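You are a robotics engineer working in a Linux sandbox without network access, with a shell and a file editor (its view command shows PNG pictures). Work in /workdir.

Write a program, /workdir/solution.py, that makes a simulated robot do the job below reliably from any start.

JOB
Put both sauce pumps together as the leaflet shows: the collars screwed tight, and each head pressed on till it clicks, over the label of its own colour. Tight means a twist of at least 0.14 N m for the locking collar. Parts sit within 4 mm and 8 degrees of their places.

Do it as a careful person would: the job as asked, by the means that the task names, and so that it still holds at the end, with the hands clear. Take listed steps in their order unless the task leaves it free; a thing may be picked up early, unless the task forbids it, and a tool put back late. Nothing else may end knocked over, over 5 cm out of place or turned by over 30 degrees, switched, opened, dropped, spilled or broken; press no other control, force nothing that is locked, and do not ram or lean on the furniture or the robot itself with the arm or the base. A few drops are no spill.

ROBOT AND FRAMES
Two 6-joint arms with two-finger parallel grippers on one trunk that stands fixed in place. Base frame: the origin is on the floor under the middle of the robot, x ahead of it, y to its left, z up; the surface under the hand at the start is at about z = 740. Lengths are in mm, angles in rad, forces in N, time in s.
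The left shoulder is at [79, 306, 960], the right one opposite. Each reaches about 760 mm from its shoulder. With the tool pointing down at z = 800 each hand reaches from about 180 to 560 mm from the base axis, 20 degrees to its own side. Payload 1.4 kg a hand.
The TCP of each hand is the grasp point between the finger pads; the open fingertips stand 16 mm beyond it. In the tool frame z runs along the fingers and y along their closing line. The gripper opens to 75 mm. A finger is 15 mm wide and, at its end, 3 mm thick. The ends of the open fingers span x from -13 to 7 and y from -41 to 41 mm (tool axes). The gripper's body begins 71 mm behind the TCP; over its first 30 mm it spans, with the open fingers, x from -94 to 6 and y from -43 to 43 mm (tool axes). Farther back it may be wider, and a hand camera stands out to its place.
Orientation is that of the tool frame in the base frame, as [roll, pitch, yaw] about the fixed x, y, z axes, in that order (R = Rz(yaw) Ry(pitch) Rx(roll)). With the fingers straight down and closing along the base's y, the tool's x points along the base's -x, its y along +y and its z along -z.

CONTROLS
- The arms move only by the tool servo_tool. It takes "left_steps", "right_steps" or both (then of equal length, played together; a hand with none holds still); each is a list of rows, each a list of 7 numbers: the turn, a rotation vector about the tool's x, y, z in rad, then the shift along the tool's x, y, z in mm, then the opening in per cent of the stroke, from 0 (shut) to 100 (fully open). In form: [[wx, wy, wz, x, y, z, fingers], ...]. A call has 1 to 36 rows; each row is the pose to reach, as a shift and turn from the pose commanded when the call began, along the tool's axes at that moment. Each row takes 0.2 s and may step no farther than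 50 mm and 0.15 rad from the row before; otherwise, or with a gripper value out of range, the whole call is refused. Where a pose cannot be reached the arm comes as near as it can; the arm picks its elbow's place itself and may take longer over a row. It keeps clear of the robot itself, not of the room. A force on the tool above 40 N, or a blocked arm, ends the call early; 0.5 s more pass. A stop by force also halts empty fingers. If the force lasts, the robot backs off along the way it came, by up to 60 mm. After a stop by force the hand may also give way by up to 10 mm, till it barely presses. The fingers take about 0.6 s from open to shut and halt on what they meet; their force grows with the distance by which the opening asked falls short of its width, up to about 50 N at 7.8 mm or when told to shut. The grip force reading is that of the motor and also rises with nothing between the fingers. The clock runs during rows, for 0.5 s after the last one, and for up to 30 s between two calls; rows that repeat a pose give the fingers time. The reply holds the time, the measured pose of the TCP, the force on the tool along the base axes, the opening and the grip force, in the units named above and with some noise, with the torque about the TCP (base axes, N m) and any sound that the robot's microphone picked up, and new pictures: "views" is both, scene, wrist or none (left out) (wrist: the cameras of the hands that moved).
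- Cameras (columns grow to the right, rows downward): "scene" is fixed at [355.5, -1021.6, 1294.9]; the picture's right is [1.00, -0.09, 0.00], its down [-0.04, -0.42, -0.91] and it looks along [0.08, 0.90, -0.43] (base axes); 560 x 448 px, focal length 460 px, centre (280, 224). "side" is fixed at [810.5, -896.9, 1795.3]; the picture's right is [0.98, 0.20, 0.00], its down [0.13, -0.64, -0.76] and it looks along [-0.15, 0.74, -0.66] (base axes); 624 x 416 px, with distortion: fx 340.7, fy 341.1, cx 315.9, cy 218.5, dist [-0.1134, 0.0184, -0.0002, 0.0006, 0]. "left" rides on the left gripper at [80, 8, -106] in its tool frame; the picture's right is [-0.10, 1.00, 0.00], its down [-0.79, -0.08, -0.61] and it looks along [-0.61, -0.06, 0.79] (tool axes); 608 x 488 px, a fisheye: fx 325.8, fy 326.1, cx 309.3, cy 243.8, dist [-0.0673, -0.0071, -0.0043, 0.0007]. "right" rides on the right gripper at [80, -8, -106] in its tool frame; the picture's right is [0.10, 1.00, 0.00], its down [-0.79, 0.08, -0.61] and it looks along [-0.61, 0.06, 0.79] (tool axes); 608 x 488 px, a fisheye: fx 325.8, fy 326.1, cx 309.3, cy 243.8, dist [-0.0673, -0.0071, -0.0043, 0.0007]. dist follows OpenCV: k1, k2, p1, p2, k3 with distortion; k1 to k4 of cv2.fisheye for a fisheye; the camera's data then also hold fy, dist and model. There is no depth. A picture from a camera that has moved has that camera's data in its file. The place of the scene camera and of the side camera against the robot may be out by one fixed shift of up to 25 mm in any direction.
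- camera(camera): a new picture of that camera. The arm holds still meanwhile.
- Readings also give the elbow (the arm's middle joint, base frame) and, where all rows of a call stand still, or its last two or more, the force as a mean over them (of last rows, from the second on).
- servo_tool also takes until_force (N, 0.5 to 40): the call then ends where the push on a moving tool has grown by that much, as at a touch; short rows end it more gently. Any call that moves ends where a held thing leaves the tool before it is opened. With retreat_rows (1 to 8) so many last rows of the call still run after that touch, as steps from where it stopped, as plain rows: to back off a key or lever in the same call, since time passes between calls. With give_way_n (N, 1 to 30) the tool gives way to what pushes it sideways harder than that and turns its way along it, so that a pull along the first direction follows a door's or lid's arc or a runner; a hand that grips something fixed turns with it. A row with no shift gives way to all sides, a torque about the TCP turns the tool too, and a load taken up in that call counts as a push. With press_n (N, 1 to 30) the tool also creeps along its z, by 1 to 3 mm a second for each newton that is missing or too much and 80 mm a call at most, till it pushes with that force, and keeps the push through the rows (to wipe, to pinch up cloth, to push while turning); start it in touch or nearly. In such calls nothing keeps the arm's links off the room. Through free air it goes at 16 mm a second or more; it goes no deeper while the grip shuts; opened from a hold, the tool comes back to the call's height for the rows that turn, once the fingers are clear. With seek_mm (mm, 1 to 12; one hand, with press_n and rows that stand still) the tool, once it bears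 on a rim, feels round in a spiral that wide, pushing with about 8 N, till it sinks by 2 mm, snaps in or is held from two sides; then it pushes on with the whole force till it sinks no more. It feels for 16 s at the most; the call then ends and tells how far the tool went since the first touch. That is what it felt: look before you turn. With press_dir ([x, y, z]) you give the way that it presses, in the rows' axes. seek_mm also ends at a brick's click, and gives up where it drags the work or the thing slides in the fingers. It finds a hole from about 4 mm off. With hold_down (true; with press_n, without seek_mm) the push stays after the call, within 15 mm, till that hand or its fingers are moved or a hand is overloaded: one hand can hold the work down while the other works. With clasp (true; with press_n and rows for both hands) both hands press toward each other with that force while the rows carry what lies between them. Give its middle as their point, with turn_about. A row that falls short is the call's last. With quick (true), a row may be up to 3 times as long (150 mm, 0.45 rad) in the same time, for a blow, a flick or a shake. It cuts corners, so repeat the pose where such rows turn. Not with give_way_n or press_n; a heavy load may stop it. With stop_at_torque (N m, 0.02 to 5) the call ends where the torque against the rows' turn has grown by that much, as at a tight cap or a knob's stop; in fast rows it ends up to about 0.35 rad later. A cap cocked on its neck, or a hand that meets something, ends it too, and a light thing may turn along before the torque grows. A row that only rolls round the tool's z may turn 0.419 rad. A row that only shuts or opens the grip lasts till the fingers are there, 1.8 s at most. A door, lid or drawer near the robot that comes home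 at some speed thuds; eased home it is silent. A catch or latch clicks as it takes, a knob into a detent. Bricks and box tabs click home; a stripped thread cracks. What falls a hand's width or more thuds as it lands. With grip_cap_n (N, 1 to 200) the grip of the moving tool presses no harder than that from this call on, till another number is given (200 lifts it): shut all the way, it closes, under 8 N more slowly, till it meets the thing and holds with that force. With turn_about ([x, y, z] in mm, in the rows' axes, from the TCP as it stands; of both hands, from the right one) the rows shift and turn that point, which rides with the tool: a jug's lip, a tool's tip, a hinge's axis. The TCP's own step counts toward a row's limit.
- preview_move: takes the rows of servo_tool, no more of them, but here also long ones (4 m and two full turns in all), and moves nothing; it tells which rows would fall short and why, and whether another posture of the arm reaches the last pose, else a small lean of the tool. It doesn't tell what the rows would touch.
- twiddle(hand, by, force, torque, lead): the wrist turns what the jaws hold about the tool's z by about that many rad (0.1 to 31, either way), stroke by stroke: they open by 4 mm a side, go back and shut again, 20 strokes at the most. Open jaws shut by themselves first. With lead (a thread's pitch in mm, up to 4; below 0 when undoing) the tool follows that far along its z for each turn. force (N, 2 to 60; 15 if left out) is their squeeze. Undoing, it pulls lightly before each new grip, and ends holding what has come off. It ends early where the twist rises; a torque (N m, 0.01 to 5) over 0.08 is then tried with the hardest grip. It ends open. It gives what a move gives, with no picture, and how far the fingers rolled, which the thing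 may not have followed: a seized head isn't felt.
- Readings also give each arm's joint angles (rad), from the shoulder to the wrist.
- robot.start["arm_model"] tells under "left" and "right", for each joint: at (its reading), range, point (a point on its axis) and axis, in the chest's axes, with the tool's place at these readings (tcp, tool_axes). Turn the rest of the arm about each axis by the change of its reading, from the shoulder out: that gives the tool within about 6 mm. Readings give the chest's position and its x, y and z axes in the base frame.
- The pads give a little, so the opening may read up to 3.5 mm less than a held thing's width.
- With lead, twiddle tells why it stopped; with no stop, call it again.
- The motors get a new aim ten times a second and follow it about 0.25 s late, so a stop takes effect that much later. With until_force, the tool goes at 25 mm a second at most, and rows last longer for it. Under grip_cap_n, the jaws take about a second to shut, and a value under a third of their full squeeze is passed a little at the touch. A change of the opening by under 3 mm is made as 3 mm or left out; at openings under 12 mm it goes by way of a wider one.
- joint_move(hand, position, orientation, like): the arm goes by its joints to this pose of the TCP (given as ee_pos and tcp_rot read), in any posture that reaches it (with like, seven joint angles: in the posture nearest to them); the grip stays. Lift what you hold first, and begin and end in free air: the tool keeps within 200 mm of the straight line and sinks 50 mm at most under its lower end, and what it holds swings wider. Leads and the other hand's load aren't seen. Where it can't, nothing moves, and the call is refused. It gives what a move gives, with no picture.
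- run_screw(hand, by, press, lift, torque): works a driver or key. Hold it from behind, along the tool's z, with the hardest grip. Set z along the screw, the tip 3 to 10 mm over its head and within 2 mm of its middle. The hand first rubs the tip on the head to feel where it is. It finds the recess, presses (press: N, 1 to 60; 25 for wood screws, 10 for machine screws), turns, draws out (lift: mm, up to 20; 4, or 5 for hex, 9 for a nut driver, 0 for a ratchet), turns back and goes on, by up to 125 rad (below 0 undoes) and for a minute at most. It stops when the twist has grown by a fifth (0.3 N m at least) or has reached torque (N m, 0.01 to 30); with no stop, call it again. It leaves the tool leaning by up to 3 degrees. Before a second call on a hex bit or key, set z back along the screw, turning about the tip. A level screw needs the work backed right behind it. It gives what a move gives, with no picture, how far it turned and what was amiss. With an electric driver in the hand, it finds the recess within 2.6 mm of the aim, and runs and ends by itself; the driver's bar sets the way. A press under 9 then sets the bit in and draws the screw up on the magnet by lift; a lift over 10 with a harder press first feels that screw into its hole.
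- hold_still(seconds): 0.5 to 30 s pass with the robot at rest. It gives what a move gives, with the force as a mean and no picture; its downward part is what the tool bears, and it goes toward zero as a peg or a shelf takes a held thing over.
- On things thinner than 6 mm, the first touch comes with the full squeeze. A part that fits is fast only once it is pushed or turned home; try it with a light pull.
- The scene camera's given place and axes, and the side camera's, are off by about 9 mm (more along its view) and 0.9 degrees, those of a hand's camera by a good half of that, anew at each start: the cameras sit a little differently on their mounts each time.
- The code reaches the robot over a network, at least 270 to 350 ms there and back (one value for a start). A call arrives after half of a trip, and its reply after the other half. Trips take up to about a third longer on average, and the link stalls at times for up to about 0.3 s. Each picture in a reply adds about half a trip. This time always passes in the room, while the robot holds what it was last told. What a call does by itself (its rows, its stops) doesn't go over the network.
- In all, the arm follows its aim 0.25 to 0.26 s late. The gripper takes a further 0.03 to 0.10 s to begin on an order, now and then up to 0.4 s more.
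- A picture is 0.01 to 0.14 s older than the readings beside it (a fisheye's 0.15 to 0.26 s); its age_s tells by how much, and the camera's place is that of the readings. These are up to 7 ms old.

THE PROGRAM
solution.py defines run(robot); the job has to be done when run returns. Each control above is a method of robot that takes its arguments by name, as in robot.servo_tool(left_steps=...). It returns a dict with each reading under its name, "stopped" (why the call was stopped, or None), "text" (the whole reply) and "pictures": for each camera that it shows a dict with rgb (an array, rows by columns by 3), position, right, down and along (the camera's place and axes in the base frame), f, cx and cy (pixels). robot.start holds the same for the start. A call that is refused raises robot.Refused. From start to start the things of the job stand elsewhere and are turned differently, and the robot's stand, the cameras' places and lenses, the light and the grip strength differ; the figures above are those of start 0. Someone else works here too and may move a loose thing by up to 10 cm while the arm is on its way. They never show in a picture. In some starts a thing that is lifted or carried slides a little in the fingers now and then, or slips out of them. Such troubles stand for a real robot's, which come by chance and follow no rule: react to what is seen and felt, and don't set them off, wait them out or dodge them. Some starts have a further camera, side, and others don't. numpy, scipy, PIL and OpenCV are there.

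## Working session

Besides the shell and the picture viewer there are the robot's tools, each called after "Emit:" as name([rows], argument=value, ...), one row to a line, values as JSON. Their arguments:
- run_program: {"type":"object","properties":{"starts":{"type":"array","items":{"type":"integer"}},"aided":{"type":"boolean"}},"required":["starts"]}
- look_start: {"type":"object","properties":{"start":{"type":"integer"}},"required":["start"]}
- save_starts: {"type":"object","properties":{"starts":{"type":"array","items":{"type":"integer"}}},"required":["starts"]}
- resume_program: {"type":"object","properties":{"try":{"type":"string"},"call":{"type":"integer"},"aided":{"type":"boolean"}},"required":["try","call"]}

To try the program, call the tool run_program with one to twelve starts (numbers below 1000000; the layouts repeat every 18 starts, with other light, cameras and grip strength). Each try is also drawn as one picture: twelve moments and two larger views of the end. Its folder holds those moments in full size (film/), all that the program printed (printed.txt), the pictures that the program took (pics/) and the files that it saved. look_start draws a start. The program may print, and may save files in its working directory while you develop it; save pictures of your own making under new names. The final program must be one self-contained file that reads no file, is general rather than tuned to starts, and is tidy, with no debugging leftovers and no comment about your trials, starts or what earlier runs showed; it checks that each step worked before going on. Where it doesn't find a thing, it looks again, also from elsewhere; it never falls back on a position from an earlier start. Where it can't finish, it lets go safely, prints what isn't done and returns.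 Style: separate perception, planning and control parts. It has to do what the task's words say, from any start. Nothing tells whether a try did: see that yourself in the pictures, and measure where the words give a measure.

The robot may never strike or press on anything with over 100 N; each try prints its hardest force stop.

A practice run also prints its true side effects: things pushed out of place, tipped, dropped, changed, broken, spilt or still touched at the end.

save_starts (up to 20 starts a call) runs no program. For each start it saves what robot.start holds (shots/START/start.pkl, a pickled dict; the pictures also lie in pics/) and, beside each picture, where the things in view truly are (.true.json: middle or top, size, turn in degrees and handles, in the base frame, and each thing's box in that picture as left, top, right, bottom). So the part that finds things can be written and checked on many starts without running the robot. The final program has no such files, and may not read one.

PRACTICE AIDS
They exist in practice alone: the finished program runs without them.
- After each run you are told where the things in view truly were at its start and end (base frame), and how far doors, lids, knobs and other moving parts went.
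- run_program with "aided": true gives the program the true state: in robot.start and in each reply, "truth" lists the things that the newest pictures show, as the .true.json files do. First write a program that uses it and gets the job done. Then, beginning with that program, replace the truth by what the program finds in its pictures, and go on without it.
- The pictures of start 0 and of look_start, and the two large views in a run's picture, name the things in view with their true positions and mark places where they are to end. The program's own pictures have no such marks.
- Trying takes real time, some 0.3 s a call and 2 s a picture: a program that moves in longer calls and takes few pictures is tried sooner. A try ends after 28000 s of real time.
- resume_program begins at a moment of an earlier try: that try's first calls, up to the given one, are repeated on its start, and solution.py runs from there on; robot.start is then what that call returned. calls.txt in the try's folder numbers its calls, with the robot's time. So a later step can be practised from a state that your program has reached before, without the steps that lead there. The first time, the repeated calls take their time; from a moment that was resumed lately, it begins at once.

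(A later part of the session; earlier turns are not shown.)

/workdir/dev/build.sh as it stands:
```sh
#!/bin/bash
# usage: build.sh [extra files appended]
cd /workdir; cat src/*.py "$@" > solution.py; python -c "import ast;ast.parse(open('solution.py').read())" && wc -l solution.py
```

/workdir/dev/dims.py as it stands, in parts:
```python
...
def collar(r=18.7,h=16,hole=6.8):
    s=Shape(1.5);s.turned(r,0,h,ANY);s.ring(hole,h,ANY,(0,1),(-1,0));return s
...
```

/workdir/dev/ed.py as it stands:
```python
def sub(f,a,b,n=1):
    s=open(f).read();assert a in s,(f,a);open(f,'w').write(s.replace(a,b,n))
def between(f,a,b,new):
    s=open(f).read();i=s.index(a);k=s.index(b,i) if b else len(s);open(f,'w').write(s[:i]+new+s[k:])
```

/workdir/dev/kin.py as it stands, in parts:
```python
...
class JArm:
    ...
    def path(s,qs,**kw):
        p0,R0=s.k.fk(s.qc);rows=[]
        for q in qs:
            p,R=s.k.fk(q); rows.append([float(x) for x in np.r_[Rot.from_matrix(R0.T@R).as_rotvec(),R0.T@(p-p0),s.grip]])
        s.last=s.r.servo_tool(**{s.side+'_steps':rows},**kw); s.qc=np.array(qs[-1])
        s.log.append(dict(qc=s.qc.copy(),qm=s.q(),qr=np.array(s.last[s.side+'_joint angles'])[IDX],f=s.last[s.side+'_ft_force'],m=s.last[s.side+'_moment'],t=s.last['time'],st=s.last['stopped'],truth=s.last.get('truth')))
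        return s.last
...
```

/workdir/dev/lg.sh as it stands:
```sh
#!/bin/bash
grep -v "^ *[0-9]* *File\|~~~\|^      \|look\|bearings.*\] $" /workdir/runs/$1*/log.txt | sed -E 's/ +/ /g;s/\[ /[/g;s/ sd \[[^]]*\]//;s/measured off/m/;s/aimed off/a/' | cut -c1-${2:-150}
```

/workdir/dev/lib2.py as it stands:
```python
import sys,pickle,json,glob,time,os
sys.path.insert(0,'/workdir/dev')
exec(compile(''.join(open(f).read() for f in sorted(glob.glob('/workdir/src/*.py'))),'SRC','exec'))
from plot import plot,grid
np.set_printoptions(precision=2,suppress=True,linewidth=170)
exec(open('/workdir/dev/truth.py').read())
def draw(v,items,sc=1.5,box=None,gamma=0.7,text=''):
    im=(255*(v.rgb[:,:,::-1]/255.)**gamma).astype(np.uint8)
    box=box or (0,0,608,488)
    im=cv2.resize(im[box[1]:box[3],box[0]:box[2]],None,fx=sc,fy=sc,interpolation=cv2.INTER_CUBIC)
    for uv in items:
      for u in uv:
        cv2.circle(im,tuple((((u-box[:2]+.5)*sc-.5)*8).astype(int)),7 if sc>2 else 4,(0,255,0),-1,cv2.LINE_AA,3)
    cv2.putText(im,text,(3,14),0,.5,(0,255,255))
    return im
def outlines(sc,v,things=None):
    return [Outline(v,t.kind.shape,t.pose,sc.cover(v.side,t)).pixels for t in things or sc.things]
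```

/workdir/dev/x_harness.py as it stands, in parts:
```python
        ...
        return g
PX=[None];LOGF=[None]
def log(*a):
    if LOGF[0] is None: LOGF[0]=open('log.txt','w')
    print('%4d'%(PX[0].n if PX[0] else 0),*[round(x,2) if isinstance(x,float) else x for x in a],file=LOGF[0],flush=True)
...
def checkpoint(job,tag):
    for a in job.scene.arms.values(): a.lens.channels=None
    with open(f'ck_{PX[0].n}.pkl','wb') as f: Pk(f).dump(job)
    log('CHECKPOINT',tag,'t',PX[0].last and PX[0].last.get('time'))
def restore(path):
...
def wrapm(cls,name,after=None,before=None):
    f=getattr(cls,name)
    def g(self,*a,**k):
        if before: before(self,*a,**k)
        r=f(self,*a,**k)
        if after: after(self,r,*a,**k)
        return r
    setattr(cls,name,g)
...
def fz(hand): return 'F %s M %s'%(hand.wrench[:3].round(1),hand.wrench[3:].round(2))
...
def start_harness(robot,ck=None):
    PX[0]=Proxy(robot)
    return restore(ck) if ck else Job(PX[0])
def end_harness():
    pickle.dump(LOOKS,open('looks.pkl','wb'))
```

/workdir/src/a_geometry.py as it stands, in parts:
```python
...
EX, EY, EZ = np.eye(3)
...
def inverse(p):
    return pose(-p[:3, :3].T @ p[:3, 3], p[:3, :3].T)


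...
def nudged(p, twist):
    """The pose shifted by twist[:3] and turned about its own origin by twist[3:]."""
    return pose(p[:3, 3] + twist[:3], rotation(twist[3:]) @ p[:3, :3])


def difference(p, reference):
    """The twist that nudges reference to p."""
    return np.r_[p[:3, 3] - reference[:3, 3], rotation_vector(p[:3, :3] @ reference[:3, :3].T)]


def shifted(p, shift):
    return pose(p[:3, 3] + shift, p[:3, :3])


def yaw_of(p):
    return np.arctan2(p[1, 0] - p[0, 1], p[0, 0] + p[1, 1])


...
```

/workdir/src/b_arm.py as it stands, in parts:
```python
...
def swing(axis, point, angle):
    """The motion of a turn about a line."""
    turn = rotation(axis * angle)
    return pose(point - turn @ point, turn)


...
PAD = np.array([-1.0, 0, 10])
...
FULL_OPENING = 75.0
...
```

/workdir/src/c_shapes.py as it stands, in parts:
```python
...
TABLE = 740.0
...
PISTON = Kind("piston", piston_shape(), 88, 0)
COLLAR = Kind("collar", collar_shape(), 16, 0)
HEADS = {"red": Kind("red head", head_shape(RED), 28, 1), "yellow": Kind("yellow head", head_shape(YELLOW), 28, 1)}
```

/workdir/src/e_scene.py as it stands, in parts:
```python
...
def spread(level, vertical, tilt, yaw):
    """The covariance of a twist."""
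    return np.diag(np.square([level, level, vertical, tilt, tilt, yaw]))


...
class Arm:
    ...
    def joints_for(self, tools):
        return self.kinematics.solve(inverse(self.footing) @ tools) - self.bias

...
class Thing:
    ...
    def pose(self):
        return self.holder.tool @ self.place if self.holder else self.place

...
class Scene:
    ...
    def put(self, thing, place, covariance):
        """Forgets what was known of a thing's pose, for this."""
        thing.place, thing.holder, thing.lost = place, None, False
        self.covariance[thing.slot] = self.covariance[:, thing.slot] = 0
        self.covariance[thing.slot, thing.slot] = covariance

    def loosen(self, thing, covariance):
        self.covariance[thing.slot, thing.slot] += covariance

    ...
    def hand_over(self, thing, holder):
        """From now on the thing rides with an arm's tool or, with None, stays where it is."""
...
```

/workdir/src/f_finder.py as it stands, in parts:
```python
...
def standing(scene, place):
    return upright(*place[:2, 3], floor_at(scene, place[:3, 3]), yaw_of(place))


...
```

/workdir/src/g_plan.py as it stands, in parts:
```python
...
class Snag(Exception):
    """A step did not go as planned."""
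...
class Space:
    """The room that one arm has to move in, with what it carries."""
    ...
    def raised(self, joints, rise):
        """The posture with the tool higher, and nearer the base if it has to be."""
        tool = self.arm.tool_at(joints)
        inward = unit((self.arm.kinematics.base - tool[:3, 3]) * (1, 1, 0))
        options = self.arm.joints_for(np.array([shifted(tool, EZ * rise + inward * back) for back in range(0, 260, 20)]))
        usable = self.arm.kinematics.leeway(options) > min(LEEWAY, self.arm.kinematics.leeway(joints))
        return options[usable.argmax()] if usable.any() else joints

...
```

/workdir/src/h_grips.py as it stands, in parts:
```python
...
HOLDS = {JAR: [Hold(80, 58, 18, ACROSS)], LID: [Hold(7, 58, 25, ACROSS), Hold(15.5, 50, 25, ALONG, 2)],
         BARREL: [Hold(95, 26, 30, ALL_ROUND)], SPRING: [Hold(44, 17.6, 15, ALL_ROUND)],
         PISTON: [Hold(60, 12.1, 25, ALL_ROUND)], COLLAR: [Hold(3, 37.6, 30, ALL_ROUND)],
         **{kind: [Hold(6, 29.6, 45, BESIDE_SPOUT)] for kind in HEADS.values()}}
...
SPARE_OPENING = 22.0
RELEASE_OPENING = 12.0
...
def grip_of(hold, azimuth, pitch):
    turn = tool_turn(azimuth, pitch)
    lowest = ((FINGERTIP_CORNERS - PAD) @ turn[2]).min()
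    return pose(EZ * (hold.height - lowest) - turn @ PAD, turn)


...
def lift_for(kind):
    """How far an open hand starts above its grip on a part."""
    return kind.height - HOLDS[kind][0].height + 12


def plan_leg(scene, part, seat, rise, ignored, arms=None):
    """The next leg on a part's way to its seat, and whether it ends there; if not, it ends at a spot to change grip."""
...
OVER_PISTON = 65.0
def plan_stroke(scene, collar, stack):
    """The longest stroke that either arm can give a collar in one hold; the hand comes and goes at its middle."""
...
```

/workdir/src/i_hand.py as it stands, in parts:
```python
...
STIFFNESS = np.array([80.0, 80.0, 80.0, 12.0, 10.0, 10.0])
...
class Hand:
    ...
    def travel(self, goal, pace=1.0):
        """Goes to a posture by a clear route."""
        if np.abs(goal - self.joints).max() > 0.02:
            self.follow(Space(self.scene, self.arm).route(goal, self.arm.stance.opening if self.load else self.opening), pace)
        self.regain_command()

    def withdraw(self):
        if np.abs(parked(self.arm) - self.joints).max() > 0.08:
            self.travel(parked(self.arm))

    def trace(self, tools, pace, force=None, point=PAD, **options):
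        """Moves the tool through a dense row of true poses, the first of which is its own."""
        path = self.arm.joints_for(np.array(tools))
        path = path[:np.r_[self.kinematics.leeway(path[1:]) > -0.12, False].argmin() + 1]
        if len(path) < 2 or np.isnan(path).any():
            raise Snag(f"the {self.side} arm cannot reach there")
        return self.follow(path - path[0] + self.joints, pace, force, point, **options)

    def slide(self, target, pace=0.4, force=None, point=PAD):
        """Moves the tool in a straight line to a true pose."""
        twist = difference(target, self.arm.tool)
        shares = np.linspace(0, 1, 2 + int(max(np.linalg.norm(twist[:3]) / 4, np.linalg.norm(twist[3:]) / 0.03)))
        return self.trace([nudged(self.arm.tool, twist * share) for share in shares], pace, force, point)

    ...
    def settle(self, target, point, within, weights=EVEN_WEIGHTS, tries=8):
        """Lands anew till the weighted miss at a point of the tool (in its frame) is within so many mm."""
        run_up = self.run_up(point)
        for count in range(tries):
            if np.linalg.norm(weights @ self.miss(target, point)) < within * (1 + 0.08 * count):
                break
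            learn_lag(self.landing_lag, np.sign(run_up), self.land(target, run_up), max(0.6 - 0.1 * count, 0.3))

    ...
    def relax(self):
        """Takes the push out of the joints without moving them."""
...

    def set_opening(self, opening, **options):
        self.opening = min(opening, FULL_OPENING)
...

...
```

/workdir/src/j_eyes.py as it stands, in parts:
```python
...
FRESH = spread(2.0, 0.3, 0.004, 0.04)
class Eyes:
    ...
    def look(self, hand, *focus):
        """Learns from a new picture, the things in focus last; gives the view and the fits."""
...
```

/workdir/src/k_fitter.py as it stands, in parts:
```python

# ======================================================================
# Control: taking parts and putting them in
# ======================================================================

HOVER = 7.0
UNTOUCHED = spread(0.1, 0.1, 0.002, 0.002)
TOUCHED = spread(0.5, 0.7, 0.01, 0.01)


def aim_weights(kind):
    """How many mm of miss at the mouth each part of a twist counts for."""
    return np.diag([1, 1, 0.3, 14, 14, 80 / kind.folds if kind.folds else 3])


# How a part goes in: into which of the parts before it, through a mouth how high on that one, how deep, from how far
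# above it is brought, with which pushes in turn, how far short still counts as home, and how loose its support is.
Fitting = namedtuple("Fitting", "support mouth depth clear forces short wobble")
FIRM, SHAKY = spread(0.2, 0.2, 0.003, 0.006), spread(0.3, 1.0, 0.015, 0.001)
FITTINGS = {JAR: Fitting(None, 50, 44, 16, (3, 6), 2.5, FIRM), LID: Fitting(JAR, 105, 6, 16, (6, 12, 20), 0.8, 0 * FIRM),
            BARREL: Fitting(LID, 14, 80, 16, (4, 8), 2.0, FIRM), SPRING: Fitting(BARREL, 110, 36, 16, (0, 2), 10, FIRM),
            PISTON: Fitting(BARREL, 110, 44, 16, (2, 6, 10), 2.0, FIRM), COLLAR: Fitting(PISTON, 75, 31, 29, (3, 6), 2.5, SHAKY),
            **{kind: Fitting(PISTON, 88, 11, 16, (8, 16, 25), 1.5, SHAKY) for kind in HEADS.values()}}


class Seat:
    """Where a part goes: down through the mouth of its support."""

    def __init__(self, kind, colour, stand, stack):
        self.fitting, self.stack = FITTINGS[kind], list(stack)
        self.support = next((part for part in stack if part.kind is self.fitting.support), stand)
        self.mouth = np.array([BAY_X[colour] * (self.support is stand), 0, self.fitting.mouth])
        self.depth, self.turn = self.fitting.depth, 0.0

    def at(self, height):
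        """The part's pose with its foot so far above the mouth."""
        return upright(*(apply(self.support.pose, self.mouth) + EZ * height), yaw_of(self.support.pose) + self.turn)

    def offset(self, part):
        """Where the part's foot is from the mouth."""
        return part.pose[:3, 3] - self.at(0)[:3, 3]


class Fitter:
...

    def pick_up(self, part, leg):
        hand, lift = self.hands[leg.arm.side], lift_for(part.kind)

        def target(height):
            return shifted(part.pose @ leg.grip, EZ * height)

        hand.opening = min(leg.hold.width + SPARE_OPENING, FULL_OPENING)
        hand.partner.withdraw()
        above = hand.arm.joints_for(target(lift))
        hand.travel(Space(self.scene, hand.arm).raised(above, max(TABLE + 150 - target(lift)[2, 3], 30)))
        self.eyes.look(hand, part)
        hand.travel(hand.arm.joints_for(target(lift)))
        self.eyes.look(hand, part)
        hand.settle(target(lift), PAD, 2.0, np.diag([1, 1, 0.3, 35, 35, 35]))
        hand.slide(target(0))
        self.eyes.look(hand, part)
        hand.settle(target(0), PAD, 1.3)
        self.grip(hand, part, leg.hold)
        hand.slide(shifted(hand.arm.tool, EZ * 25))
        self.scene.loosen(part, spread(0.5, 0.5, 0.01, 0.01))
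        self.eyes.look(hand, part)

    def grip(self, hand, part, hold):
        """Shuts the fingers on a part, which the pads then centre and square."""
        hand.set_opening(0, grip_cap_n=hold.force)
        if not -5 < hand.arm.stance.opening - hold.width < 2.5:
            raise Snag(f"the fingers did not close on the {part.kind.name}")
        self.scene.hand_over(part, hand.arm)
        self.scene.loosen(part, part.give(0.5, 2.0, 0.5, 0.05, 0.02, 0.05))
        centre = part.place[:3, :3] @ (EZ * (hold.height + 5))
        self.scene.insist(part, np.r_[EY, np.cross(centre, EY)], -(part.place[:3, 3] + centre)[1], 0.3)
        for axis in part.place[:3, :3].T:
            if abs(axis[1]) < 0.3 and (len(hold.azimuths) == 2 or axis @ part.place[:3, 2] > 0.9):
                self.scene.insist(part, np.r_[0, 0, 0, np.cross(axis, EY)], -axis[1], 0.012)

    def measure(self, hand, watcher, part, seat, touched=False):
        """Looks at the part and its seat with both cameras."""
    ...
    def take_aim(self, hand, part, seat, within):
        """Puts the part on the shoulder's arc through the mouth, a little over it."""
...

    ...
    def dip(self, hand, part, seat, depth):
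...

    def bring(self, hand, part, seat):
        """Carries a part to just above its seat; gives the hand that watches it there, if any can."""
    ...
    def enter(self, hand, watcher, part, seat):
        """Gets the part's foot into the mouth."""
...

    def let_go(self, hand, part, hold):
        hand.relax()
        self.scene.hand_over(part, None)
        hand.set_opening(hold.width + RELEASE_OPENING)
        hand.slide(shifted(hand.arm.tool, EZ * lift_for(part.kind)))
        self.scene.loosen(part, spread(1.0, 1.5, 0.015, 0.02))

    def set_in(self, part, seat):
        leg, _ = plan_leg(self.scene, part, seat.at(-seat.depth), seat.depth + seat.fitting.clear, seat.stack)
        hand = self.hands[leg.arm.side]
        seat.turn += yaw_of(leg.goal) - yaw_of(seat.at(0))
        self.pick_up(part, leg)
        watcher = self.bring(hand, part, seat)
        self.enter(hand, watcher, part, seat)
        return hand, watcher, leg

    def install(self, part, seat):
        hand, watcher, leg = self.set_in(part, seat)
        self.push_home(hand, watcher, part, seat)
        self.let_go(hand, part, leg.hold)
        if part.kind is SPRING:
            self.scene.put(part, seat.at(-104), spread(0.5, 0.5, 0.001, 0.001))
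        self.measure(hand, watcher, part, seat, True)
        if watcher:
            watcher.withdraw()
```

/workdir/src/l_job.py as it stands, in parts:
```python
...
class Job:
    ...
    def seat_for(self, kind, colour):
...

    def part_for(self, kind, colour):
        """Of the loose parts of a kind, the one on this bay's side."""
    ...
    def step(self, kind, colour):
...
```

```bash
cd /workdir && python - <<'EOF'
import sys;sys.path.insert(0,'dev')
from ed import *
sub('src/k_fitter.py','COLLAR: Fitting(PISTON, 75, 31, 29, (3, 6), 2.5, SHAKY)','COLLAR: Fitting(PISTON, 75, 36.7, 29, (3, 5, 7), 2.5, SHAKY)')
between('src/k_fitter.py','    def pick_up(self','    def grip(self','''    def reach_for(self, hand, part, target, lift):
        """Brings the open hand down from so far above to a pose that is a function of the part's."""
        hand.partner.withdraw()
        above = shifted(target(), EZ * lift)
        hand.travel(Space(self.scene, hand.arm).raised(hand.arm.joints_for(above), max(TABLE + 150 - above[2, 3], 30)))
        self.eyes.look(hand, part)
        hand.travel(hand.arm.joints_for(shifted(target(), EZ * lift)))
        self.eyes.look(hand, part)
        hand.settle(shifted(target(), EZ * lift), PAD, 2.0, np.diag([1, 1, 0.3, 35, 35, 35]))
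        hand.slide(target())

    def pick_up(self, part, leg):
        hand = self.hands[leg.arm.side]
        hand.opening = min(leg.hold.width + SPARE_OPENING, FULL_OPENING)
        self.reach_for(hand, part, lambda: part.pose @ leg.grip, lift_for(part.kind))
        self.eyes.look(hand, part)
        hand.settle(part.pose @ leg.grip, PAD, 1.3)
        self.grip(hand, part, leg.hold)
        hand.slide(shifted(hand.arm.tool, EZ * 25))
        self.scene.loosen(part, spread(0.5, 0.5, 0.01, 0.01))
        self.eyes.look(hand, part)

''')
between('src/k_fitter.py','    def let_go(self','    def set_in(self','''    def release(self, hand, part, hold):
        hand.relax()
        self.scene.hand_over(part, None)
        hand.set_opening(hold.width + RELEASE_OPENING)

    def let_go(self, hand, part, hold):
        self.release(hand, part, hold)
        hand.slide(shifted(hand.arm.tool, EZ * (OVER_PISTON if part.kind is COLLAR else lift_for(part.kind))))
        self.scene.loosen(part, spread(1.0, 1.5, 0.015, 0.02))

''')
open('src/k_screwer.py','w').write('''

# ======================================================================
# Control: screwing a collar on
# ======================================================================

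THREAD_LEAD = 2.0
TIGHT = 0.27
STACK_PLAY = 0.09


class Screwer:
    """Turns one collar stroke by stroke, in ever smaller steps as the twist (N m) rises, till it is tight."""

    def __init__(self, fitter, collar, stack):
        self.fitter, self.collar, self.hold = fitter, collar, HOLDS[COLLAR][0]
        self.stroke = plan_stroke(fitter.scene, collar, stack)
        self.hand = fitter.hands[self.stroke.arm.side]
        self.idle_moments = []
        self.turned = 0.0

    def tool_at(self, angle):
        """The tool's pose so far into a stroke."""
        return pose(self.collar.pose[:3, 3]) @ grip_of(self.hold, self.stroke.azimuth - angle, self.stroke.pitch)

    def swing_round(self, start, end):
        """Takes the open hand round the collar from one angle of the stroke to another."""
        astray = difference(self.hand.arm.tool, self.tool_at(start))
        self.hand.trace([nudged(self.tool_at(start + share * (end - start)), astray * (1 - share))
                         for share in np.linspace(0, 1, 50)], 1.0)

    def twist(self):
        """The moment against the turn, beyond what the arm's own friction showed while the collar ran free."""
        if len(self.idle_moments) < 8:
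            self.idle_moments.append(self.hand.wrench[5])
        return self.hand.wrench[5] - np.median(self.idle_moments)

    def turn(self):
        """One stroke with the collar in hand; gives how far it went and whether the collar is tight."""
        first, axis, point = self.hand.arm.tool, self.collar.middle, self.collar.place[:3, 3]

        def turn_to(angle, force):
            target = shifted(swing(EZ, axis, -angle) @ first, -EZ * THREAD_LEAD * angle / (2 * np.pi))
            self.hand.slide(target, 0.8, force, point)

        angle, twist = 0.0, 0.0 if not self.turned else 0.1
        while angle < self.stroke.sweep and twist < TIGHT:
            angle = min(angle + (0.3 if twist < 0.08 else 0.06 if twist < 0.15 else 0.025), self.stroke.sweep)
            turn_to(angle, 2.5)
            twist = self.twist()
        if twist >= TIGHT:
            angle -= STACK_PLAY + twist / STIFFNESS[5]
            turn_to(angle, 0)
        self.turned += angle
        return angle, twist >= TIGHT

    def tighten(self):
        hand, middle = self.hand, self.stroke.sweep / 2
        hand.opening = self.hold.width + RELEASE_OPENING
        self.fitter.reach_for(hand, self.collar, lambda: self.tool_at(middle), OVER_PISTON)
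        angle, tight = middle, False
        while not tight and self.turned < 9 * np.pi:
            self.swing_round(angle, 0)
            self.fitter.eyes.look(hand, self.collar)
            hand.settle(self.tool_at(0), PAD, 1.3)
            self.fitter.grip(hand, self.collar, self.hold)
            angle, tight = self.turn()
            self.fitter.release(hand, self.collar, self.hold)
            self.fitter.scene.loosen(self.collar, spread(0.7, 0.7, 0.01, 0.01))
        self.swing_round(angle, middle)
        hand.slide(shifted(hand.arm.tool, EZ * OVER_PISTON))
        if not tight:
            raise Snag("the collar does not get tight")
''')
EOF
ls src; cat >> dev/x_harness.py <<'EOF'
def stack_truth(part):
    T=PX[0].truth or []
    return ' '.join('%s%s/y%.0f/t%.0f'%(t['name'].split()[-1][:3],np.array(t['centre']).round().astype(int),t['yaw'],t['tilt']) for t in T if 'yaw' in t and 'centre' in t and np.linalg.norm(np.array(t['centre'])[:2]-part.pose[:2,3])<15)
TW=[]
wrapm(Screwer,'twist',lambda s,r:TW.append('%.2f'%r))
def after_turn(s,r): log(' stroke %.0f tight %s total %.0f idle %.2f z %.1f'%(np.degrees(r[0]),r[1],np.degrees(s.turned),np.median(s.idle_moments),s.collar.pose[2,3]),' '.join(TW),fz(s.hand));TW.clear()
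wrapm(Screwer,'turn',after_turn)
wrapm(Screwer,'tighten',before=lambda s:log('SCREW',s.hand.side,'pitch %.0f sweep %.0f'%(np.degrees(s.stroke.pitch),np.degrees(s.stroke.sweep))))
EOF
cat > dev/x_a.py <<'EOF'
def run(robot):
    job=start_harness(robot,'/workdir/runs/028_start0/ck_440.pkl')
    f=job.fitter;hand,w,leg,part,seat=job.tmp
    try:
        f.let_go(hand,part,leg.hold);f.measure(hand,w,part,seat,True);w.withdraw()
        job.stacks['yellow'].append(part)
        job.step(COLLAR,'red');checkpoint(job,'collars on')
        for c,st in job.stacks.items():
            s=Screwer(f,st[-1],st[:-1]);s.tighten();f.eyes.look(s.hand,st[-1]);log(stack_truth(st[-1]));checkpoint(job,'tight')
    except Exception:
        log(traceback.format_exc());checkpoint(job,'fail')
    end_harness()
EOF
dev/build.sh dev/x_harness.py dev/x_a.py
```

```text
a_geometry.py
b_arm.py
c_shapes.py
d_view.py
e_scene.py
f_finder.py
g_plan.py
h_grips.py
i_hand.py
j_eyes.py
k_fitter.py
k_screwer.py
l_job.py
2316 solution.py
```

Emit:
resume_program(try="028_start0", call=440, aided=true)

```text
start 0: the program ran to its end; ended at 1787 s after 290 calls; force stops 0; side effects: none; picture: runs/033_start0/film.png
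truly, at the start (base frame, mm): sauce pump stand middle [361.0, -27.0, 765.0], turned -18.0 degrees; sauce jar middle [498.0, 384.0, 796.0], turned -98.0 degrees; jar lid middle [350.0, 403.0, 754.0], turned -98.0 degrees; pump barrel middle [502.0, 300.0, 799.0], turned -98.0 degrees; pump spring middle [453.0, 233.0, 774.0], turned -98.0 degrees; pump piston middle [408.0, 313.0, 788.0], turned -98.0 degrees; sauce jar middle [506.0, -378.0, 796.0], turned 88.0 degrees; jar lid middle [336.0, -351.0, 754.0], turned 16.0 degrees; pump barrel middle [299.0, -495.0, 795.0], turned 175.0 degrees; pump spring middle [463.0, -240.0, 774.0], turned -90.0 degrees; pump piston middle [408.0, -313.0, 788.0], turned -90.0 degrees; locking collar middle [364.0, 250.0, 752.0], turned -8.0 degrees; yellow pump head middle [384.0, -502.0, 754.0], turned 60.0 degrees; locking collar middle [373.0, -245.0, 752.0], turned 0.0 degrees; red pump head middle [295.0, 310.0, 758.0], turned -98.0 degrees; left sauce pump tray middle [405.0, 326.0, 749.0], turned -98.0 degrees
truly, at the end (base frame, mm): sauce pump stand middle [361.0, -27.0, 765.0], turned -18.0 degrees; sauce jar middle [311.0, -11.0, 798.0], turned 160.0 degrees; jar lid middle [311.0, -11.0, 855.0], turned 158.0 degrees; pump barrel middle [311.0, -10.0, 834.0], turned -111.0 degrees; pump piston middle [311.0, -10.0, 889.0], turned -151.0 degrees; sauce jar middle [410.0, -43.0, 798.0], turned 160.0 degrees; jar lid middle [410.0, -43.0, 855.0], turned 158.0 degrees; pump barrel middle [410.0, -44.0, 834.0], turned -111.0 degrees; pump piston middle [410.0, -44.0, 889.0], turned -53.0 degrees; locking collar middle [311.0, -10.0, 885.0], turned -101.0 degrees; yellow pump head middle [384.0, -502.0, 754.0],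 turned 60.0 degrees; locking collar middle [410.0, -44.0, 885.0], turned -23.0 degrees; red pump head middle [295.0, 310.0, 758.0], turned -98.0 degrees; left sauce pump tray middle [405.0, 325.0, 749.0], turned -98.0 degrees; right sauce pump tray middle [403.0, -325.0, 749.0], turned -90.0 degrees; sauce pump leaflet middle [786.0, -67.0, 873.0], turned -80.0 degrees
```

```bash
cd /workdir; dev/lg.sh 033 260 | sed -E "s/supp z.*\|//" | grep -v " a \["
```

```text
 445 m [-0. -0.4 -36.4] rot [-0.3 -0.4 0. ]  col [312 -11 891] y-101 t0 pis [311 -11 889] y-149 t1
 446 PICK collar right at [366. -253. 744.] pitch 10 cost 0.7 h 3
 454 gripped 36.3 29.0 place [2.1 -0. 20. ] F [0.9 0.2 7.2] M [0.01 0.2 0. ]
 460 m [-3.8 1.1 25.8] rot [-0.7 0.8 0.7]  col [407 -44 952] y-20 t2 pis [410 -45 889] y-49 t0
 463 m [-0. 0. 4.5] rot [0.1 -0.2 -0.1]  col [410 -45 931] y-21 t0 pis [410 -45 889] y-49 t0
 467 dipped 13.72 off [-1.1 -0.8 -6.6] rot [-0.3 0.6 0. ] at mouth [-0.57 -0.37] F [-0.6 -0.5 0.7] M [0.01 -0.01 0. ]
 469 m [-0.6 -1.4 -7.4] rot [-0.6 0.7 -0.1]  col [409 -46 920] y-21 t1 pis [410 -45 889] y-49 t0
 470 lowered -24.7 (0,) off [2.5 0.7 -11. ] rot [0.7 -1.3 -0.1] F [2.7 2.1 5.3] M [0.01 0.01 -0.05]
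 472 m [1.3 1.1 -12.9] rot [0.7 -1.2 -0.1]  col [412 -44 916] y-21 t1 pis [411 -44 889] y-50 t3
 473 lowered -36.7 ((0, 3),) off [-1.4 0.1 -38.3] rot [0.1 0.2 0.1] F [0.9 0.1 6.8] M [-0.21 -0.05 -0.02]
 475 m [-0.1 -0.1 -37.2] rot [0.2 0.1 -0.5]  col [409 -45 891] y-21 t1 pis [409 -44 889] y-50 t0
 480 m [-0.3 0.1 -37.3] rot [-0. 0. -1.1]  col [409 -44 891] y-21 t0 pis [409 -44 889] y-50 t0
 481 CHECKPOINT collars on t 1148.3
 481 SCREW right pitch 0 sweep 220
 493 gripped 37.0 26.2 place [-2.5 0. 19.5] F [1.1 1.7 0.9] M [-0.03 0.05 0. ]
 506 stroke 220 tight False total 220 idle 0.07 z 882.5 0.00 0.00 0.00 -0.03 0.01 0.00 -0.01 0.01 -0.03 0.02 -0.01 -0.01 -0.04 F [1.3 2.2 3.2] M [0.03 0.01 0.03]
 513 gripped 36.3 27.0 place [-1.5 -0. 19.5] F [0.2 -0.1 -0.8] M [0. 0. 0.01]
 527 stroke 220 tight False total 440 idle 0.07 z 881.9 -0.02 -0.01 -0.04 -0.02 -0.02 -0.02 0.01 -0.03 0.01 -0.04 -0.01 0.02 -0.02 -0.01 F [0.9 1.4 1.7] M [0.04 -0.05 0.06]
 533 gripped 37.0 26.7 place [0.3 0. 18.7] F [1.4 1.2 -0.4] M [0.03 0.01 -0.06]
 547 stroke 220 tight False total 660 idle 0.07 z 880.3 -0.01 0.00 -0.01 0.01 0.04 -0.03 0.00 -0.01 0.01 0.02 -0.01 -0.02 0.03 -0.02 F [1.6 2.7 1.1] M [0.05 -0.01 0.05]
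 553 gripped 37.0 29.5 place [-0.4 0. 18.3] F [0.4 1.2 -0.6] M [-0.05 -0.03 -0.01]
 567 stroke 220 tight False total 880 idle 0.07 z 879.4 0.00 -0.05 -0.01 -0.02 -0.04 0.00 -0.01 0.00 0.00 -0.01 -0.04 -0.04 0.00 -0.01 F [1.2 2.9 1.8] M [-0.03 -0.02 0.06]
 574 gripped 36.3 26.9 place [-0.8 0. 19.3] F [0.4 0.4 0.3] M [0.04 -0.01 0.03]
 596 stroke 203 tight True total 1083 idle 0.07 z 878.4 -0.05 -0.03 -0.01 0.01 -0.01 -0.02 0.03 -0.01 0.00 -0.02 0.01 0.12 0.13 0.15 0.18 0.19 0.21 0.24 0.21 0.22 0.27 F [-1.8 -1.7 0.5] M [-0.01 -0.03 -0.02]
 601 jar[312 -11 798]/y160/t0 lid[311 -11 855]/y158/t0 bar[311 -10 834]/y-111/t0 pis[311 -10 889]/y-151/t0 col[311 -10 885]/y-101/t0
 601 CHECKPOINT tight t 1453.9
 601 SCREW right pitch 10 sweep 220
 615 gripped 37.0 27.0 place [0.1 0. 19.9] F [0.2 0.5 -0.1] M [-0.03 -0.03 -0.04]
 628 stroke 220 tight False total 220 idle 0.07 z 882.0 0.00 0.01 0.00 0.02 0.01 0.01 0.02 0.03 -0.01 -0.02 0.04 0.00 -0.04 F [-2.6 -2.1 0.8] M [0.04 -0.11 0.03]
 635 gripped 36.3 29.9 place [1. -0. 20.7] F [1. 0.9 -0.4] M [-0.01 0.03 -0.01]
 649 stroke 220 tight False total 440 idle 0.07 z 882.3 -0.03 0.04 0.02 0.03 -0.03 0.01 0.01 -0.01 0.01 -0.01 -0.01 0.00 -0.01 -0.01 F [0.1 0.5 -0.4] M [-0.01 -0.04 0.06]
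 656 gripped 37.0 26.1 place [1.1 0. 20.3] F [0.1 0.2 -0.6] M [-0.04 0. 0.02]
 670 stroke 220 tight False total 660 idle 0.07 z 880.9 -0.01 -0.03 0.00 -0.02 -0.02 -0.01 0.00 0.01 -0.01 0.01 0.00 0.02 0.01 -0.01 F [-1. -0.6 -0.4] M [0.03 -0.05 0.06]
 678 gripped 37.0 26.7 place [0.4 0. 20.1] F [1.9 1.9 3.3] M [-0.06 0.03 0.01]
 692 stroke 220 tight False total 880 idle 0.07 z 879.3 -0.01 -0.03 0.00 -0.01 0.02 -0.02 0.00 0.00 -0.01 -0.01 -0.02 -0.02 -0.02 0.00 F [1.8 0.8 0.9] M [0.04 -0.1 0.07]
 700 gripped 36.3 30.6 place [2.3 -0. 19.2] F [0.1 -2. -0.4] M [0. -0.03 0.01]
 725 stroke 205 tight True total 1085 idle 0.07 z 878.4 0.02 -0.01 0.00 0.01 0.01 0.01 0.00 0.02 0.01 0.00 -0.01 0.13 0.15 0.16 0.15 0.16 0.20 0.20 0.21 0.25 0.23 0.23 0.26 0.34 F [-0.5 -0.5 0.4] M [0.03 -0.02 -0.05]
 730 jar[410 -43 798]/y160/t0 lid[410 -43 855]/y158/t0 bar[410 -44 834]/y-111/t0 pis[410 -44 889]/y-53/t0 col[410 -44 885]/y-23/t0
 730 CHECKPOINT tight t 1786.7
```

```bash
cd /workdir && python - <<'EOF'
import sys;sys.path.insert(0,'dev')
from ed import *
sub('dev/x_harness.py',"log('CHECKPOINT',tag,'t',PX[0].last and PX[0].last.get('time'))","log('CHECKPOINT',tag,'t',PX[0].last and PX[0].last.get('time'),'wall %.0f cpu %.0f'%(time.time()-T0[0],time.process_time()-T0[1]))")
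sub('dev/x_harness.py',"PX=[None];","T0=(time.time(),time.process_time());PX=[None];")
EOF
cat > dev/x_a.py <<'EOF'
def run(robot):
    job=start_harness(robot,'/workdir/runs/033_start0/ck_730.pkl')
    f=job.fitter
    try:
        c='yellow';part=job.part_for(HEADS[c],c);seat=job.seat_for(HEADS[c],c)
        leg,direct=plan_leg(f.scene,part,seat.at(-seat.depth),seat.depth+seat.fitting.clear,seat.stack)
        log('direct',direct)
        hand=f.hands[leg.arm.side];f.pick_up(part,leg);w=f.bring(hand,part,seat)
        job.tmp=(hand,w,leg,part,seat);checkpoint(job,'brought')
        f.take_aim(hand,part,seat,2.0);f.measure(hand,w,part,seat);f.take_aim(hand,part,seat,.6)
        f.dip(hand,part,seat,seat.offset(part)[2]+8);f.measure(hand,w,part,seat,True)
        checkpoint(job,'dipped')
        foot=seat.at(0)
        for force in range(2,30,2):
            h=part.pose[2,3]-foot[2,3]-1
            hand.slide(shifted(foot,EZ*h)@inverse(part.place),.25,force,part.place[:3,3])
            log('force',force,difference(part.pose,foot).round(2),fz(hand))
            f.eyes.look(hand,part);log(stack_truth(part))
    except Exception:
        log(traceback.format_exc());checkpoint(job,'fail')
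    checkpoint(job,'end')
    end_harness()
EOF
dev/build.sh dev/x_harness.py dev/x_a.py
```

```text
2326 solution.py
```

Emit:
resume_program(try="033_start0", call=730, aided=true)

```text
start 0: the program ran to its end; ended at 1834 s after 14 calls; force stops 0; side effects: pumps head mustard is still touched; picture: runs/034_start0/film.png
truly, at the start (base frame, mm): sauce pump stand middle [361.0, -27.0, 765.0], turned -18.0 degrees; sauce jar middle [498.0, 384.0, 796.0], turned -98.0 degrees; jar lid middle [350.0, 403.0, 754.0], turned -98.0 degrees; pump barrel middle [502.0, 300.0, 799.0], turned -98.0 degrees; pump spring middle [453.0, 233.0, 774.0], turned -98.0 degrees; pump piston middle [408.0, 313.0, 788.0], turned -98.0 degrees; sauce jar middle [506.0, -378.0, 796.0], turned 88.0 degrees; jar lid middle [336.0, -351.0, 754.0], turned 16.0 degrees; pump barrel middle [299.0, -495.0, 795.0], turned 175.0 degrees; pump spring middle [463.0, -240.0, 774.0], turned -90.0 degrees; pump piston middle [408.0, -313.0, 788.0], turned -90.0 degrees; locking collar middle [364.0, 250.0, 752.0], turned -8.0 degrees; yellow pump head middle [384.0, -502.0, 754.0], turned 60.0 degrees; locking collar middle [373.0, -245.0, 752.0], turned 0.0 degrees; red pump head middle [295.0, 310.0, 758.0], turned -98.0 degrees; left sauce pump tray middle [405.0, 326.0, 749.0], turned -98.0 degrees
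truly, at the end (base frame, mm): sauce pump stand middle [361.0, -27.0, 765.0], turned -18.0 degrees; sauce jar middle [311.0, -11.0, 798.0], turned 160.0 degrees; jar lid middle [311.0, -11.0, 855.0], turned 158.0 degrees; pump barrel middle [311.0, -10.0, 834.0], turned -111.0 degrees; pump piston middle [311.0, -10.0, 889.0], turned -151.0 degrees; sauce jar middle [410.0, -43.0, 798.0], turned 160.0 degrees; jar lid middle [410.0, -43.0, 855.0], turned 158.0 degrees; pump barrel middle [410.0, -44.0, 834.0], turned -111.0 degrees; pump piston middle [410.0, -44.0, 889.0], turned -53.0 degrees; locking collar middle [311.0, -10.0, 885.0], turned -101.0 degrees; yellow pump head middle [388.0, -503.0, 779.0], turned 60.0 degrees; locking collar middle [410.0, -44.0, 885.0], turned -23.0 degrees; red pump head middle [295.0, 310.0, 758.0], turned -98.0 degrees; red staff t-shirt middle [438.0, -637.0, 784.0], its own corners (two of the hem, then the upper outer ends) [[429.0, -543.0, 744.0], [457.0, -647.0, 742.0], [308.0, -556.0, 752.0], [497.0, -567.0, 741.0]], the middle of its top edge [405.0, -748.0, 745.0], 12% lying open; right sauce pump tray middle [403.0, -325.0, 749.0], turned -90.0 degrees; left sauce pump tray middle [405.0, 325.0, 749.0], turned -98.0 degrees
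```

```bash
cd /workdir; dev/lg.sh 034 260 | sed -E "s/jar.*lid[^ ]* [^ ]* [^ ]* //" | grep -v " a \["
```

```text
 730 direct False
 730 PICK yellow head right at [355. -499. 739.] pitch 40 cost 5.1 h 6
 742 gripped 29.0 49.5 place [9.3 -0. 22.1] F [-1.1 -0.2 -0.1] M [0. 0. 0.]
 744 Traceback (most recent call last):
 hand=f.hands[leg.arm.side];f.pick_up(part,leg);w=f.bring(hand,part,seat)
 hand.travel(hand.arm.joints_for(seat.at(seat.fitting.clear) @ inverse(part.place)))
 self.follow(Space(self.scene, self.arm).route(goal, self.arm.stance.opening if self.load else self.opening), pace)
 raise NoRoute(f"the {self.arm.side} arm cannot reach there")
<run_path>.NoRoute: the right arm cannot reach there

 744 CHECKPOINT fail t 1834.1 wall 1447 cpu 7
 744 CHECKPOINT end t 1834.1 wall 1447 cpu 7
```

```bash
cd /workdir && python - <<'EOF'
import sys;sys.path.insert(0,'dev')
from ed import *
between('src/k_fitter.py','    def set_in(self','    def install(self','''    def set_down(self, hand, part, leg):
        """Stands a held part on a free spot."""
        hand.travel(hand.arm.joints_for(shifted(leg.goal, EZ * 25) @ inverse(part.place)))
        self.scene.loosen(part, UNTOUCHED)
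        self.eyes.look(hand, part)
        hand.settle(shifted(leg.goal, EZ * 15) @ inverse(part.place), part.place[:3, 3], 2.0)
        hand.slide(shifted(leg.goal, -EZ) @ inverse(part.place), 0.25, (0, 2), part.place[:3, 3])
        self.let_go(hand, part, leg.hold)
        self.scene.put(part, standing(self.scene, part.pose), FRESH)
        self.eyes.look(hand, part)

    def fetch(self, part, seat):
        """Gets a part into a hand that can take it to its seat; gives that last leg."""
        for _ in range(4):
            leg, direct = plan_leg(self.scene, part, seat.at(-seat.depth), seat.depth + seat.fitting.clear, seat.stack)
            self.pick_up(part, leg)
            if direct:
                seat.turn += yaw_of(leg.goal) - yaw_of(seat.at(0))
                return leg
            self.set_down(self.hands[leg.arm.side], part, leg)
        raise Snag(f"no grip takes the {part.kind.name} to its place")

    def set_in(self, part, seat):
        leg = self.fetch(part, seat)
        hand = self.hands[leg.arm.side]
        watcher = self.bring(hand, part, seat)
        self.enter(hand, watcher, part, seat)
        return hand, watcher, leg

''')
sub('src/k_fitter.py',"""        self.depth, self.turn = self.fitting.depth, 0.0
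""","""        self.depth, self.turn = self.fitting.depth, 0.0
        self.guide = stand if kind.folds == 1 else self.support
""")
sub('src/k_fitter.py',"yaw_of(self.support.pose) + self.turn","yaw_of(self.guide.pose) + self.turn")
sub('dev/x_a.py',"""        leg,direct=plan_leg(f.scene,part,seat.at(-seat.depth),seat.depth+seat.fitting.clear,seat.stack)
        log('direct',direct)
        hand=f.hands[leg.arm.side];f.pick_up(part,leg);w=f.bring(hand,part,seat)
""","""        leg=f.fetch(part,seat)
        hand=f.hands[leg.arm.side];w=f.bring(hand,part,seat)
""")
EOF
dev/build.sh dev/x_harness.py dev/x_a.py
```

```text
2346 solution.py
```

Emit:
resume_program(try="033_start0", call=730, aided=true)

```text
start 0: the program ran to its end; ended at 1966 s after 72 calls; force stops 0; side effects: pumps head mustard is still touched; picture: runs/035_start0/film.png
truly, at the start (base frame, mm): sauce pump stand middle [361.0, -27.0, 765.0], turned -18.0 degrees; sauce jar middle [498.0, 384.0, 796.0], turned -98.0 degrees; jar lid middle [350.0, 403.0, 754.0], turned -98.0 degrees; pump barrel middle [502.0, 300.0, 799.0], turned -98.0 degrees; pump spring middle [453.0, 233.0, 774.0], turned -98.0 degrees; pump piston middle [408.0, 313.0, 788.0], turned -98.0 degrees; sauce jar middle [506.0, -378.0, 796.0], turned 88.0 degrees; jar lid middle [336.0, -351.0, 754.0], turned 16.0 degrees; pump barrel middle [299.0, -495.0, 795.0], turned 175.0 degrees; pump spring middle [463.0, -240.0, 774.0], turned -90.0 degrees; pump piston middle [408.0, -313.0, 788.0], turned -90.0 degrees; locking collar middle [364.0, 250.0, 752.0], turned -8.0 degrees; yellow pump head middle [384.0, -502.0, 754.0], turned 60.0 degrees; locking collar middle [373.0, -245.0,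 752.0], turned 0.0 degrees; red pump head middle [295.0, 310.0, 758.0], turned -98.0 degrees; left sauce pump tray middle [405.0, 326.0, 749.0], turned -98.0 degrees
truly, at the end (base frame, mm): sauce pump stand middle [361.0, -27.0, 765.0], turned -18.0 degrees; sauce jar middle [311.0, -11.0, 798.0], turned 160.0 degrees; jar lid middle [311.0, -11.0, 855.0], turned 159.0 degrees; pump barrel middle [310.0, -10.0, 834.0], turned -110.0 degrees; pump piston middle [309.0, -10.0, 888.0], turned -151.0 degrees; sauce jar middle [410.0, -43.0, 798.0], turned 160.0 degrees; jar lid middle [410.0, -43.0, 855.0], turned 158.0 degrees; pump barrel middle [410.0, -44.0, 834.0], turned -111.0 degrees; pump piston middle [410.0, -44.0, 889.0], turned -53.0 degrees; locking collar middle [310.0, -10.0, 885.0], turned -101.0 degrees; yellow pump head middle [302.0, -31.0, 934.0], turned -18.0 degrees; locking collar middle [410.0, -44.0, 885.0], turned -23.0 degrees; red pump head middle [295.0, 310.0, 758.0], turned -98.0 degrees; left sauce pump tray middle [405.0, 325.0, 749.0], turned -98.0 degrees; right sauce pump tray middle [403.0, -325.0, 749.0], turned -90.0 degrees
```

```bash
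cd /workdir; dev/lg.sh 035 260 | sed -E "s/jar.*lid[^ ]* [^ ]* [^ ]* //" | grep -v " a \["
```

```text
 730 PICK yellow head right at [355. -499. 739.] pitch 40 cost 5.1 h 6
 741 gripped 29.0 50.5 place [10.1 -0. 22.1] F [-0.3 0.5 -0.4] M [-0.03 0.04 -0.01]
 752 PICK yellow head right at [278. -141. 740.] pitch 10 cost 0.9 h 6
 760 gripped 28.8 49.8 place [2. -0. 23.7] F [0.2 -1.7 5.5] M [0. 0.16 0.03]
 767 m [-0.7 -3.3 13.3] rot [-1.2 1.4 0.3] supp z 845.1 tilt 1.6 | yel [302 -33 960] y-18 t2 pis [311 -10 889] y-151 t0
 767 CHECKPOINT brought t 1909.4 wall 169 cpu 15
 770 m [-1.1 -1.9 6.3] rot [0.4 -0.8 -0.1] supp z 845.1 tilt 1.6 | yel [301 -31 952] y-19 t1 pis [311 -10 889] y-151 t0
 772 dipped 14.49 off [-1.1 0.1 -2.3] rot [-0.2 0.1 0.1] at mouth [-1. 0.24] F [-1.8 -1.3 2.6] M [0.01 0. 0.01]
 774 m [0.8 -1.5 -2.5] rot [-0.6 0.1 0. ] supp z 845.3 tilt 2.2 | yel [303 -31 944] y-18 t1 pis [310 -10 889] y-151 t0
 774 CHECKPOINT dipped t 1923.9 wall 211 cpu 16
 775 force 2 [0.99 -2.02 -2.48 -0.01 -0. -0. ] F [1.6 2. 4.1] M [-0.06 0. 0.05]
 776 bar[311 -10 834]/y-111/t0 pis[310 -10 889]/y-151/t0 col[311 -10 885]/y-101/t0 hea[302 -31 944]/y-18/t0
 777 force 4 [0.81 -1.04 -3.5 0. -0. -0. ] F [-1.2 -3.6 2.4] M [-0.02 -0.04 0.02]
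 778 bar[311 -10 834]/y-111/t0 pis[310 -10 889]/y-151/t1 col[311 -10 885]/y-101/t0 hea[302 -31 943]/y-18/t1
 779 force 6 [0.53 -1.51 -5.43 -0. 0. 0. ] F [-0.4 -2. 4.7] M [-0.01 -0.03 0.04]
 780 bar[311 -10 834]/y-111/t0 pis[310 -10 889]/y-151/t1 col[311 -10 885]/y-101/t0 hea[302 -30 941]/y-18/t1
 781 force 8 [-1.1 -2.09 -6.8 -0.01 0. 0. ] F [2.7 1.8 11.6] M [-0.02 0.04 0.02]
 782 bar[310 -10 834]/y-110/t0 pis[310 -10 888]/y-151/t1 col[310 -10 885]/y-101/t0 hea[302 -31 940]/y-18/t1
 783 force 10 [-1.4 -1.72 -8.05 -0.01 0. 0. ] F [1.6 -0.1 13.1] M [-0.04 0.05 0.01]
 784 bar[310 -10 834]/y-110/t0 pis[310 -10 888]/y-151/t2 col[310 -10 885]/y-101/t0 hea[302 -31 939]/y-18/t1
 785 force 12 [-0.83 -2.07 -8.63 -0.01 0. 0. ] F [3. 1. 15.9] M [-0.03 0.03 0.02]
 786 bar[310 -10 834]/y-110/t0 pis[310 -10 888]/y-151/t2 col[310 -10 885]/y-101/t0 hea[301 -31 938]/y-18/t1
 787 ! servo_tool None ['heard: snap']
 787 force 14 [-0.77 -1.61 -13.22 -0.01 0.01 0. ] F [0.2 -0.6 15.5] M [-0.04 0.03 0.02]
 788 bar[310 -10 834]/y-110/t0 pis[310 -10 888]/y-151/t1 col[310 -10 885]/y-101/t0 hea[302 -31 935]/y-18/t1
 789 force 16 [-0.82 -1.59 -12.72 -0. 0. -0. ] F [2.1 1.3 16. ] M [-0.02 0. 0. ]
 790 bar[310 -10 834]/y-110/t0 pis[309 -10 888]/y-151/t1 col[310 -10 885]/y-101/t0 hea[302 -31 934]/y-18/t1
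 791 force 18 [0.86 -0.46 -13.83 -0. 0. 0. ] F [-0.9 -1.5 18.6] M [0.06 -0.05 0.01]
 792 bar[310 -10 834]/y-110/t0 pis[310 -9 888]/y-151/t1 col[310 -10 885]/y-101/t0 hea[303 -30 934]/y-18/t1
 793 force 20 [-0.43 -1.54 -12.8 0. -0.01 0. ] F [2. 1.2 19.1] M [-0.02 -0.01 0.04]
 794 bar[310 -10 834]/y-110/t0 pis[309 -10 888]/y-151/t1 col[310 -10 885]/y-101/t0 hea[302 -31 934]/y-18/t1
 795 force 22 [0.03 -1.32 -13.77 -0.01 0.01 0. ] F [-0.4 -0.7 23.8] M [0.04 -0.09 -0.01]
 796 bar[310 -10 834]/y-110/t0 pis[309 -10 888]/y-151/t1 col[310 -10 885]/y-101/t0 hea[303 -30 934]/y-18/t1
 797 force 24 [-0.89 -2.42 -13.81 -0. -0. 0. ] F [2. 1.4 23.1] M [0.05 0. 0.03]
 798 bar[310 -10 834]/y-110/t0 pis[309 -10 888]/y-151/t1 col[310 -10 885]/y-101/t0 hea[302 -31 934]/y-18/t1
 799 force 26 [-0.23 -1.41 -17.47 -0.01 0.01 0. ] F [-1. -0.6 26. ] M [0.03 -0.1 -0.03]
 800 bar[310 -10 834]/y-110/t0 pis[309 -10 888]/y-151/t1 col[310 -10 885]/y-101/t0 hea[302 -30 934]/y-18/t1
 801 force 28 [-0.82 -1.54 -13.62 0. -0.01 0. ] F [2. 1.8 27.9] M [-0.07 -0.01 0.03]
 802 bar[310 -10 834]/y-110/t0 pis[309 -10 888]/y-151/t1 col[310 -10 885]/y-101/t0 hea[302 -31 934]/y-18/t1
 802 CHECKPOINT end t 1965.6 wall 358 cpu 18
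```

```bash
cd /workdir && sed -n '/760  gripped/,/774 CHECK/p' runs/035_start0/log.txt | cut -c1-200; python dev/vw.py 035 766,767,769,770 80 3.5 1 2
```

```text
 760  gripped 28.8 49.8 place [ 2.  -0.  23.7] F [ 0.2 -1.7  5.5] M [0.   0.16 0.03]
 762    bearings 0.67/454 [-0.6 -1.1  0.3 -2.7  4.1  0.6] 
 762   look r *yellowh:0.79/90
 766    bearings 0.57/535 [-0.3 -0.3  0.1  2.3 -0.9  2.4] 
 766   look l *piston:0.82/24 *yellowh:0.64/34
 767    bearings 0.55/650 [ 0.6  0.6 -0.7 -5.8 -6.4 -5. ] 
 767   look r lid:0.43/61 collar:0.50/44 *piston:0.58/12 *yellowh:0.78/90
 767  measured off [-0.7 -3.3 13.3] rot [-1.2  1.4  0.3] sd [0.43 0.43 0.59] supp z 845.1 tilt 1.6 | yel [302 -33 960] y-18 t2 pis [311 -10 889] y-151 t0
 767 CHECKPOINT brought t 1909.4 wall 169 cpu 15
 768  aimed off [-0.4 -1.7  6. ] rot [ 0.7 -0.8 -0.2] at mouth [-0.54 -1.96]
 769   look l lefttra:0.40/85 *piston:0.81/21 *yellowh:0.60/34
 770   look r *piston:0.68/10 *yellowh:0.79/90
 770  measured off [-1.1 -1.9  6.3] rot [ 0.4 -0.8 -0.1] sd [0.31 0.32 0.47] supp z 845.1 tilt 1.6 | yel [301 -31 952] y-19 t1 pis [311 -10 889] y-151 t0
 771  aimed off [ 0.2 -0.2  6.5] rot [ 0.8 -0.8  0. ] at mouth [ 0.03 -0.44]
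 772  dipped 14.49 off [-1.1  0.1 -2.3] rot [-0.2  0.1  0.1] at mouth [-1.    0.24] F [-1.8 -1.3  2.6] M [0.01 0.   0.01]
 773   look l lefttra:0.45/84 *piston:0.84/15 *yellowh:0.63/34
 774   look r lid:0.47/64 *piston:0.77/6 *yellowh:0.78/90
 774  measured off [ 0.8 -1.5 -2.5] rot [-0.6  0.1  0. ] sd [0.38 0.45 0.76] supp z 845.3 tilt 2.2 | yel [303 -31 944] y-18 t1 pis [310 -10 889] y-151 t0
 774 CHECKPOINT dipped t 1923.9 wall 211 cpu 16
```

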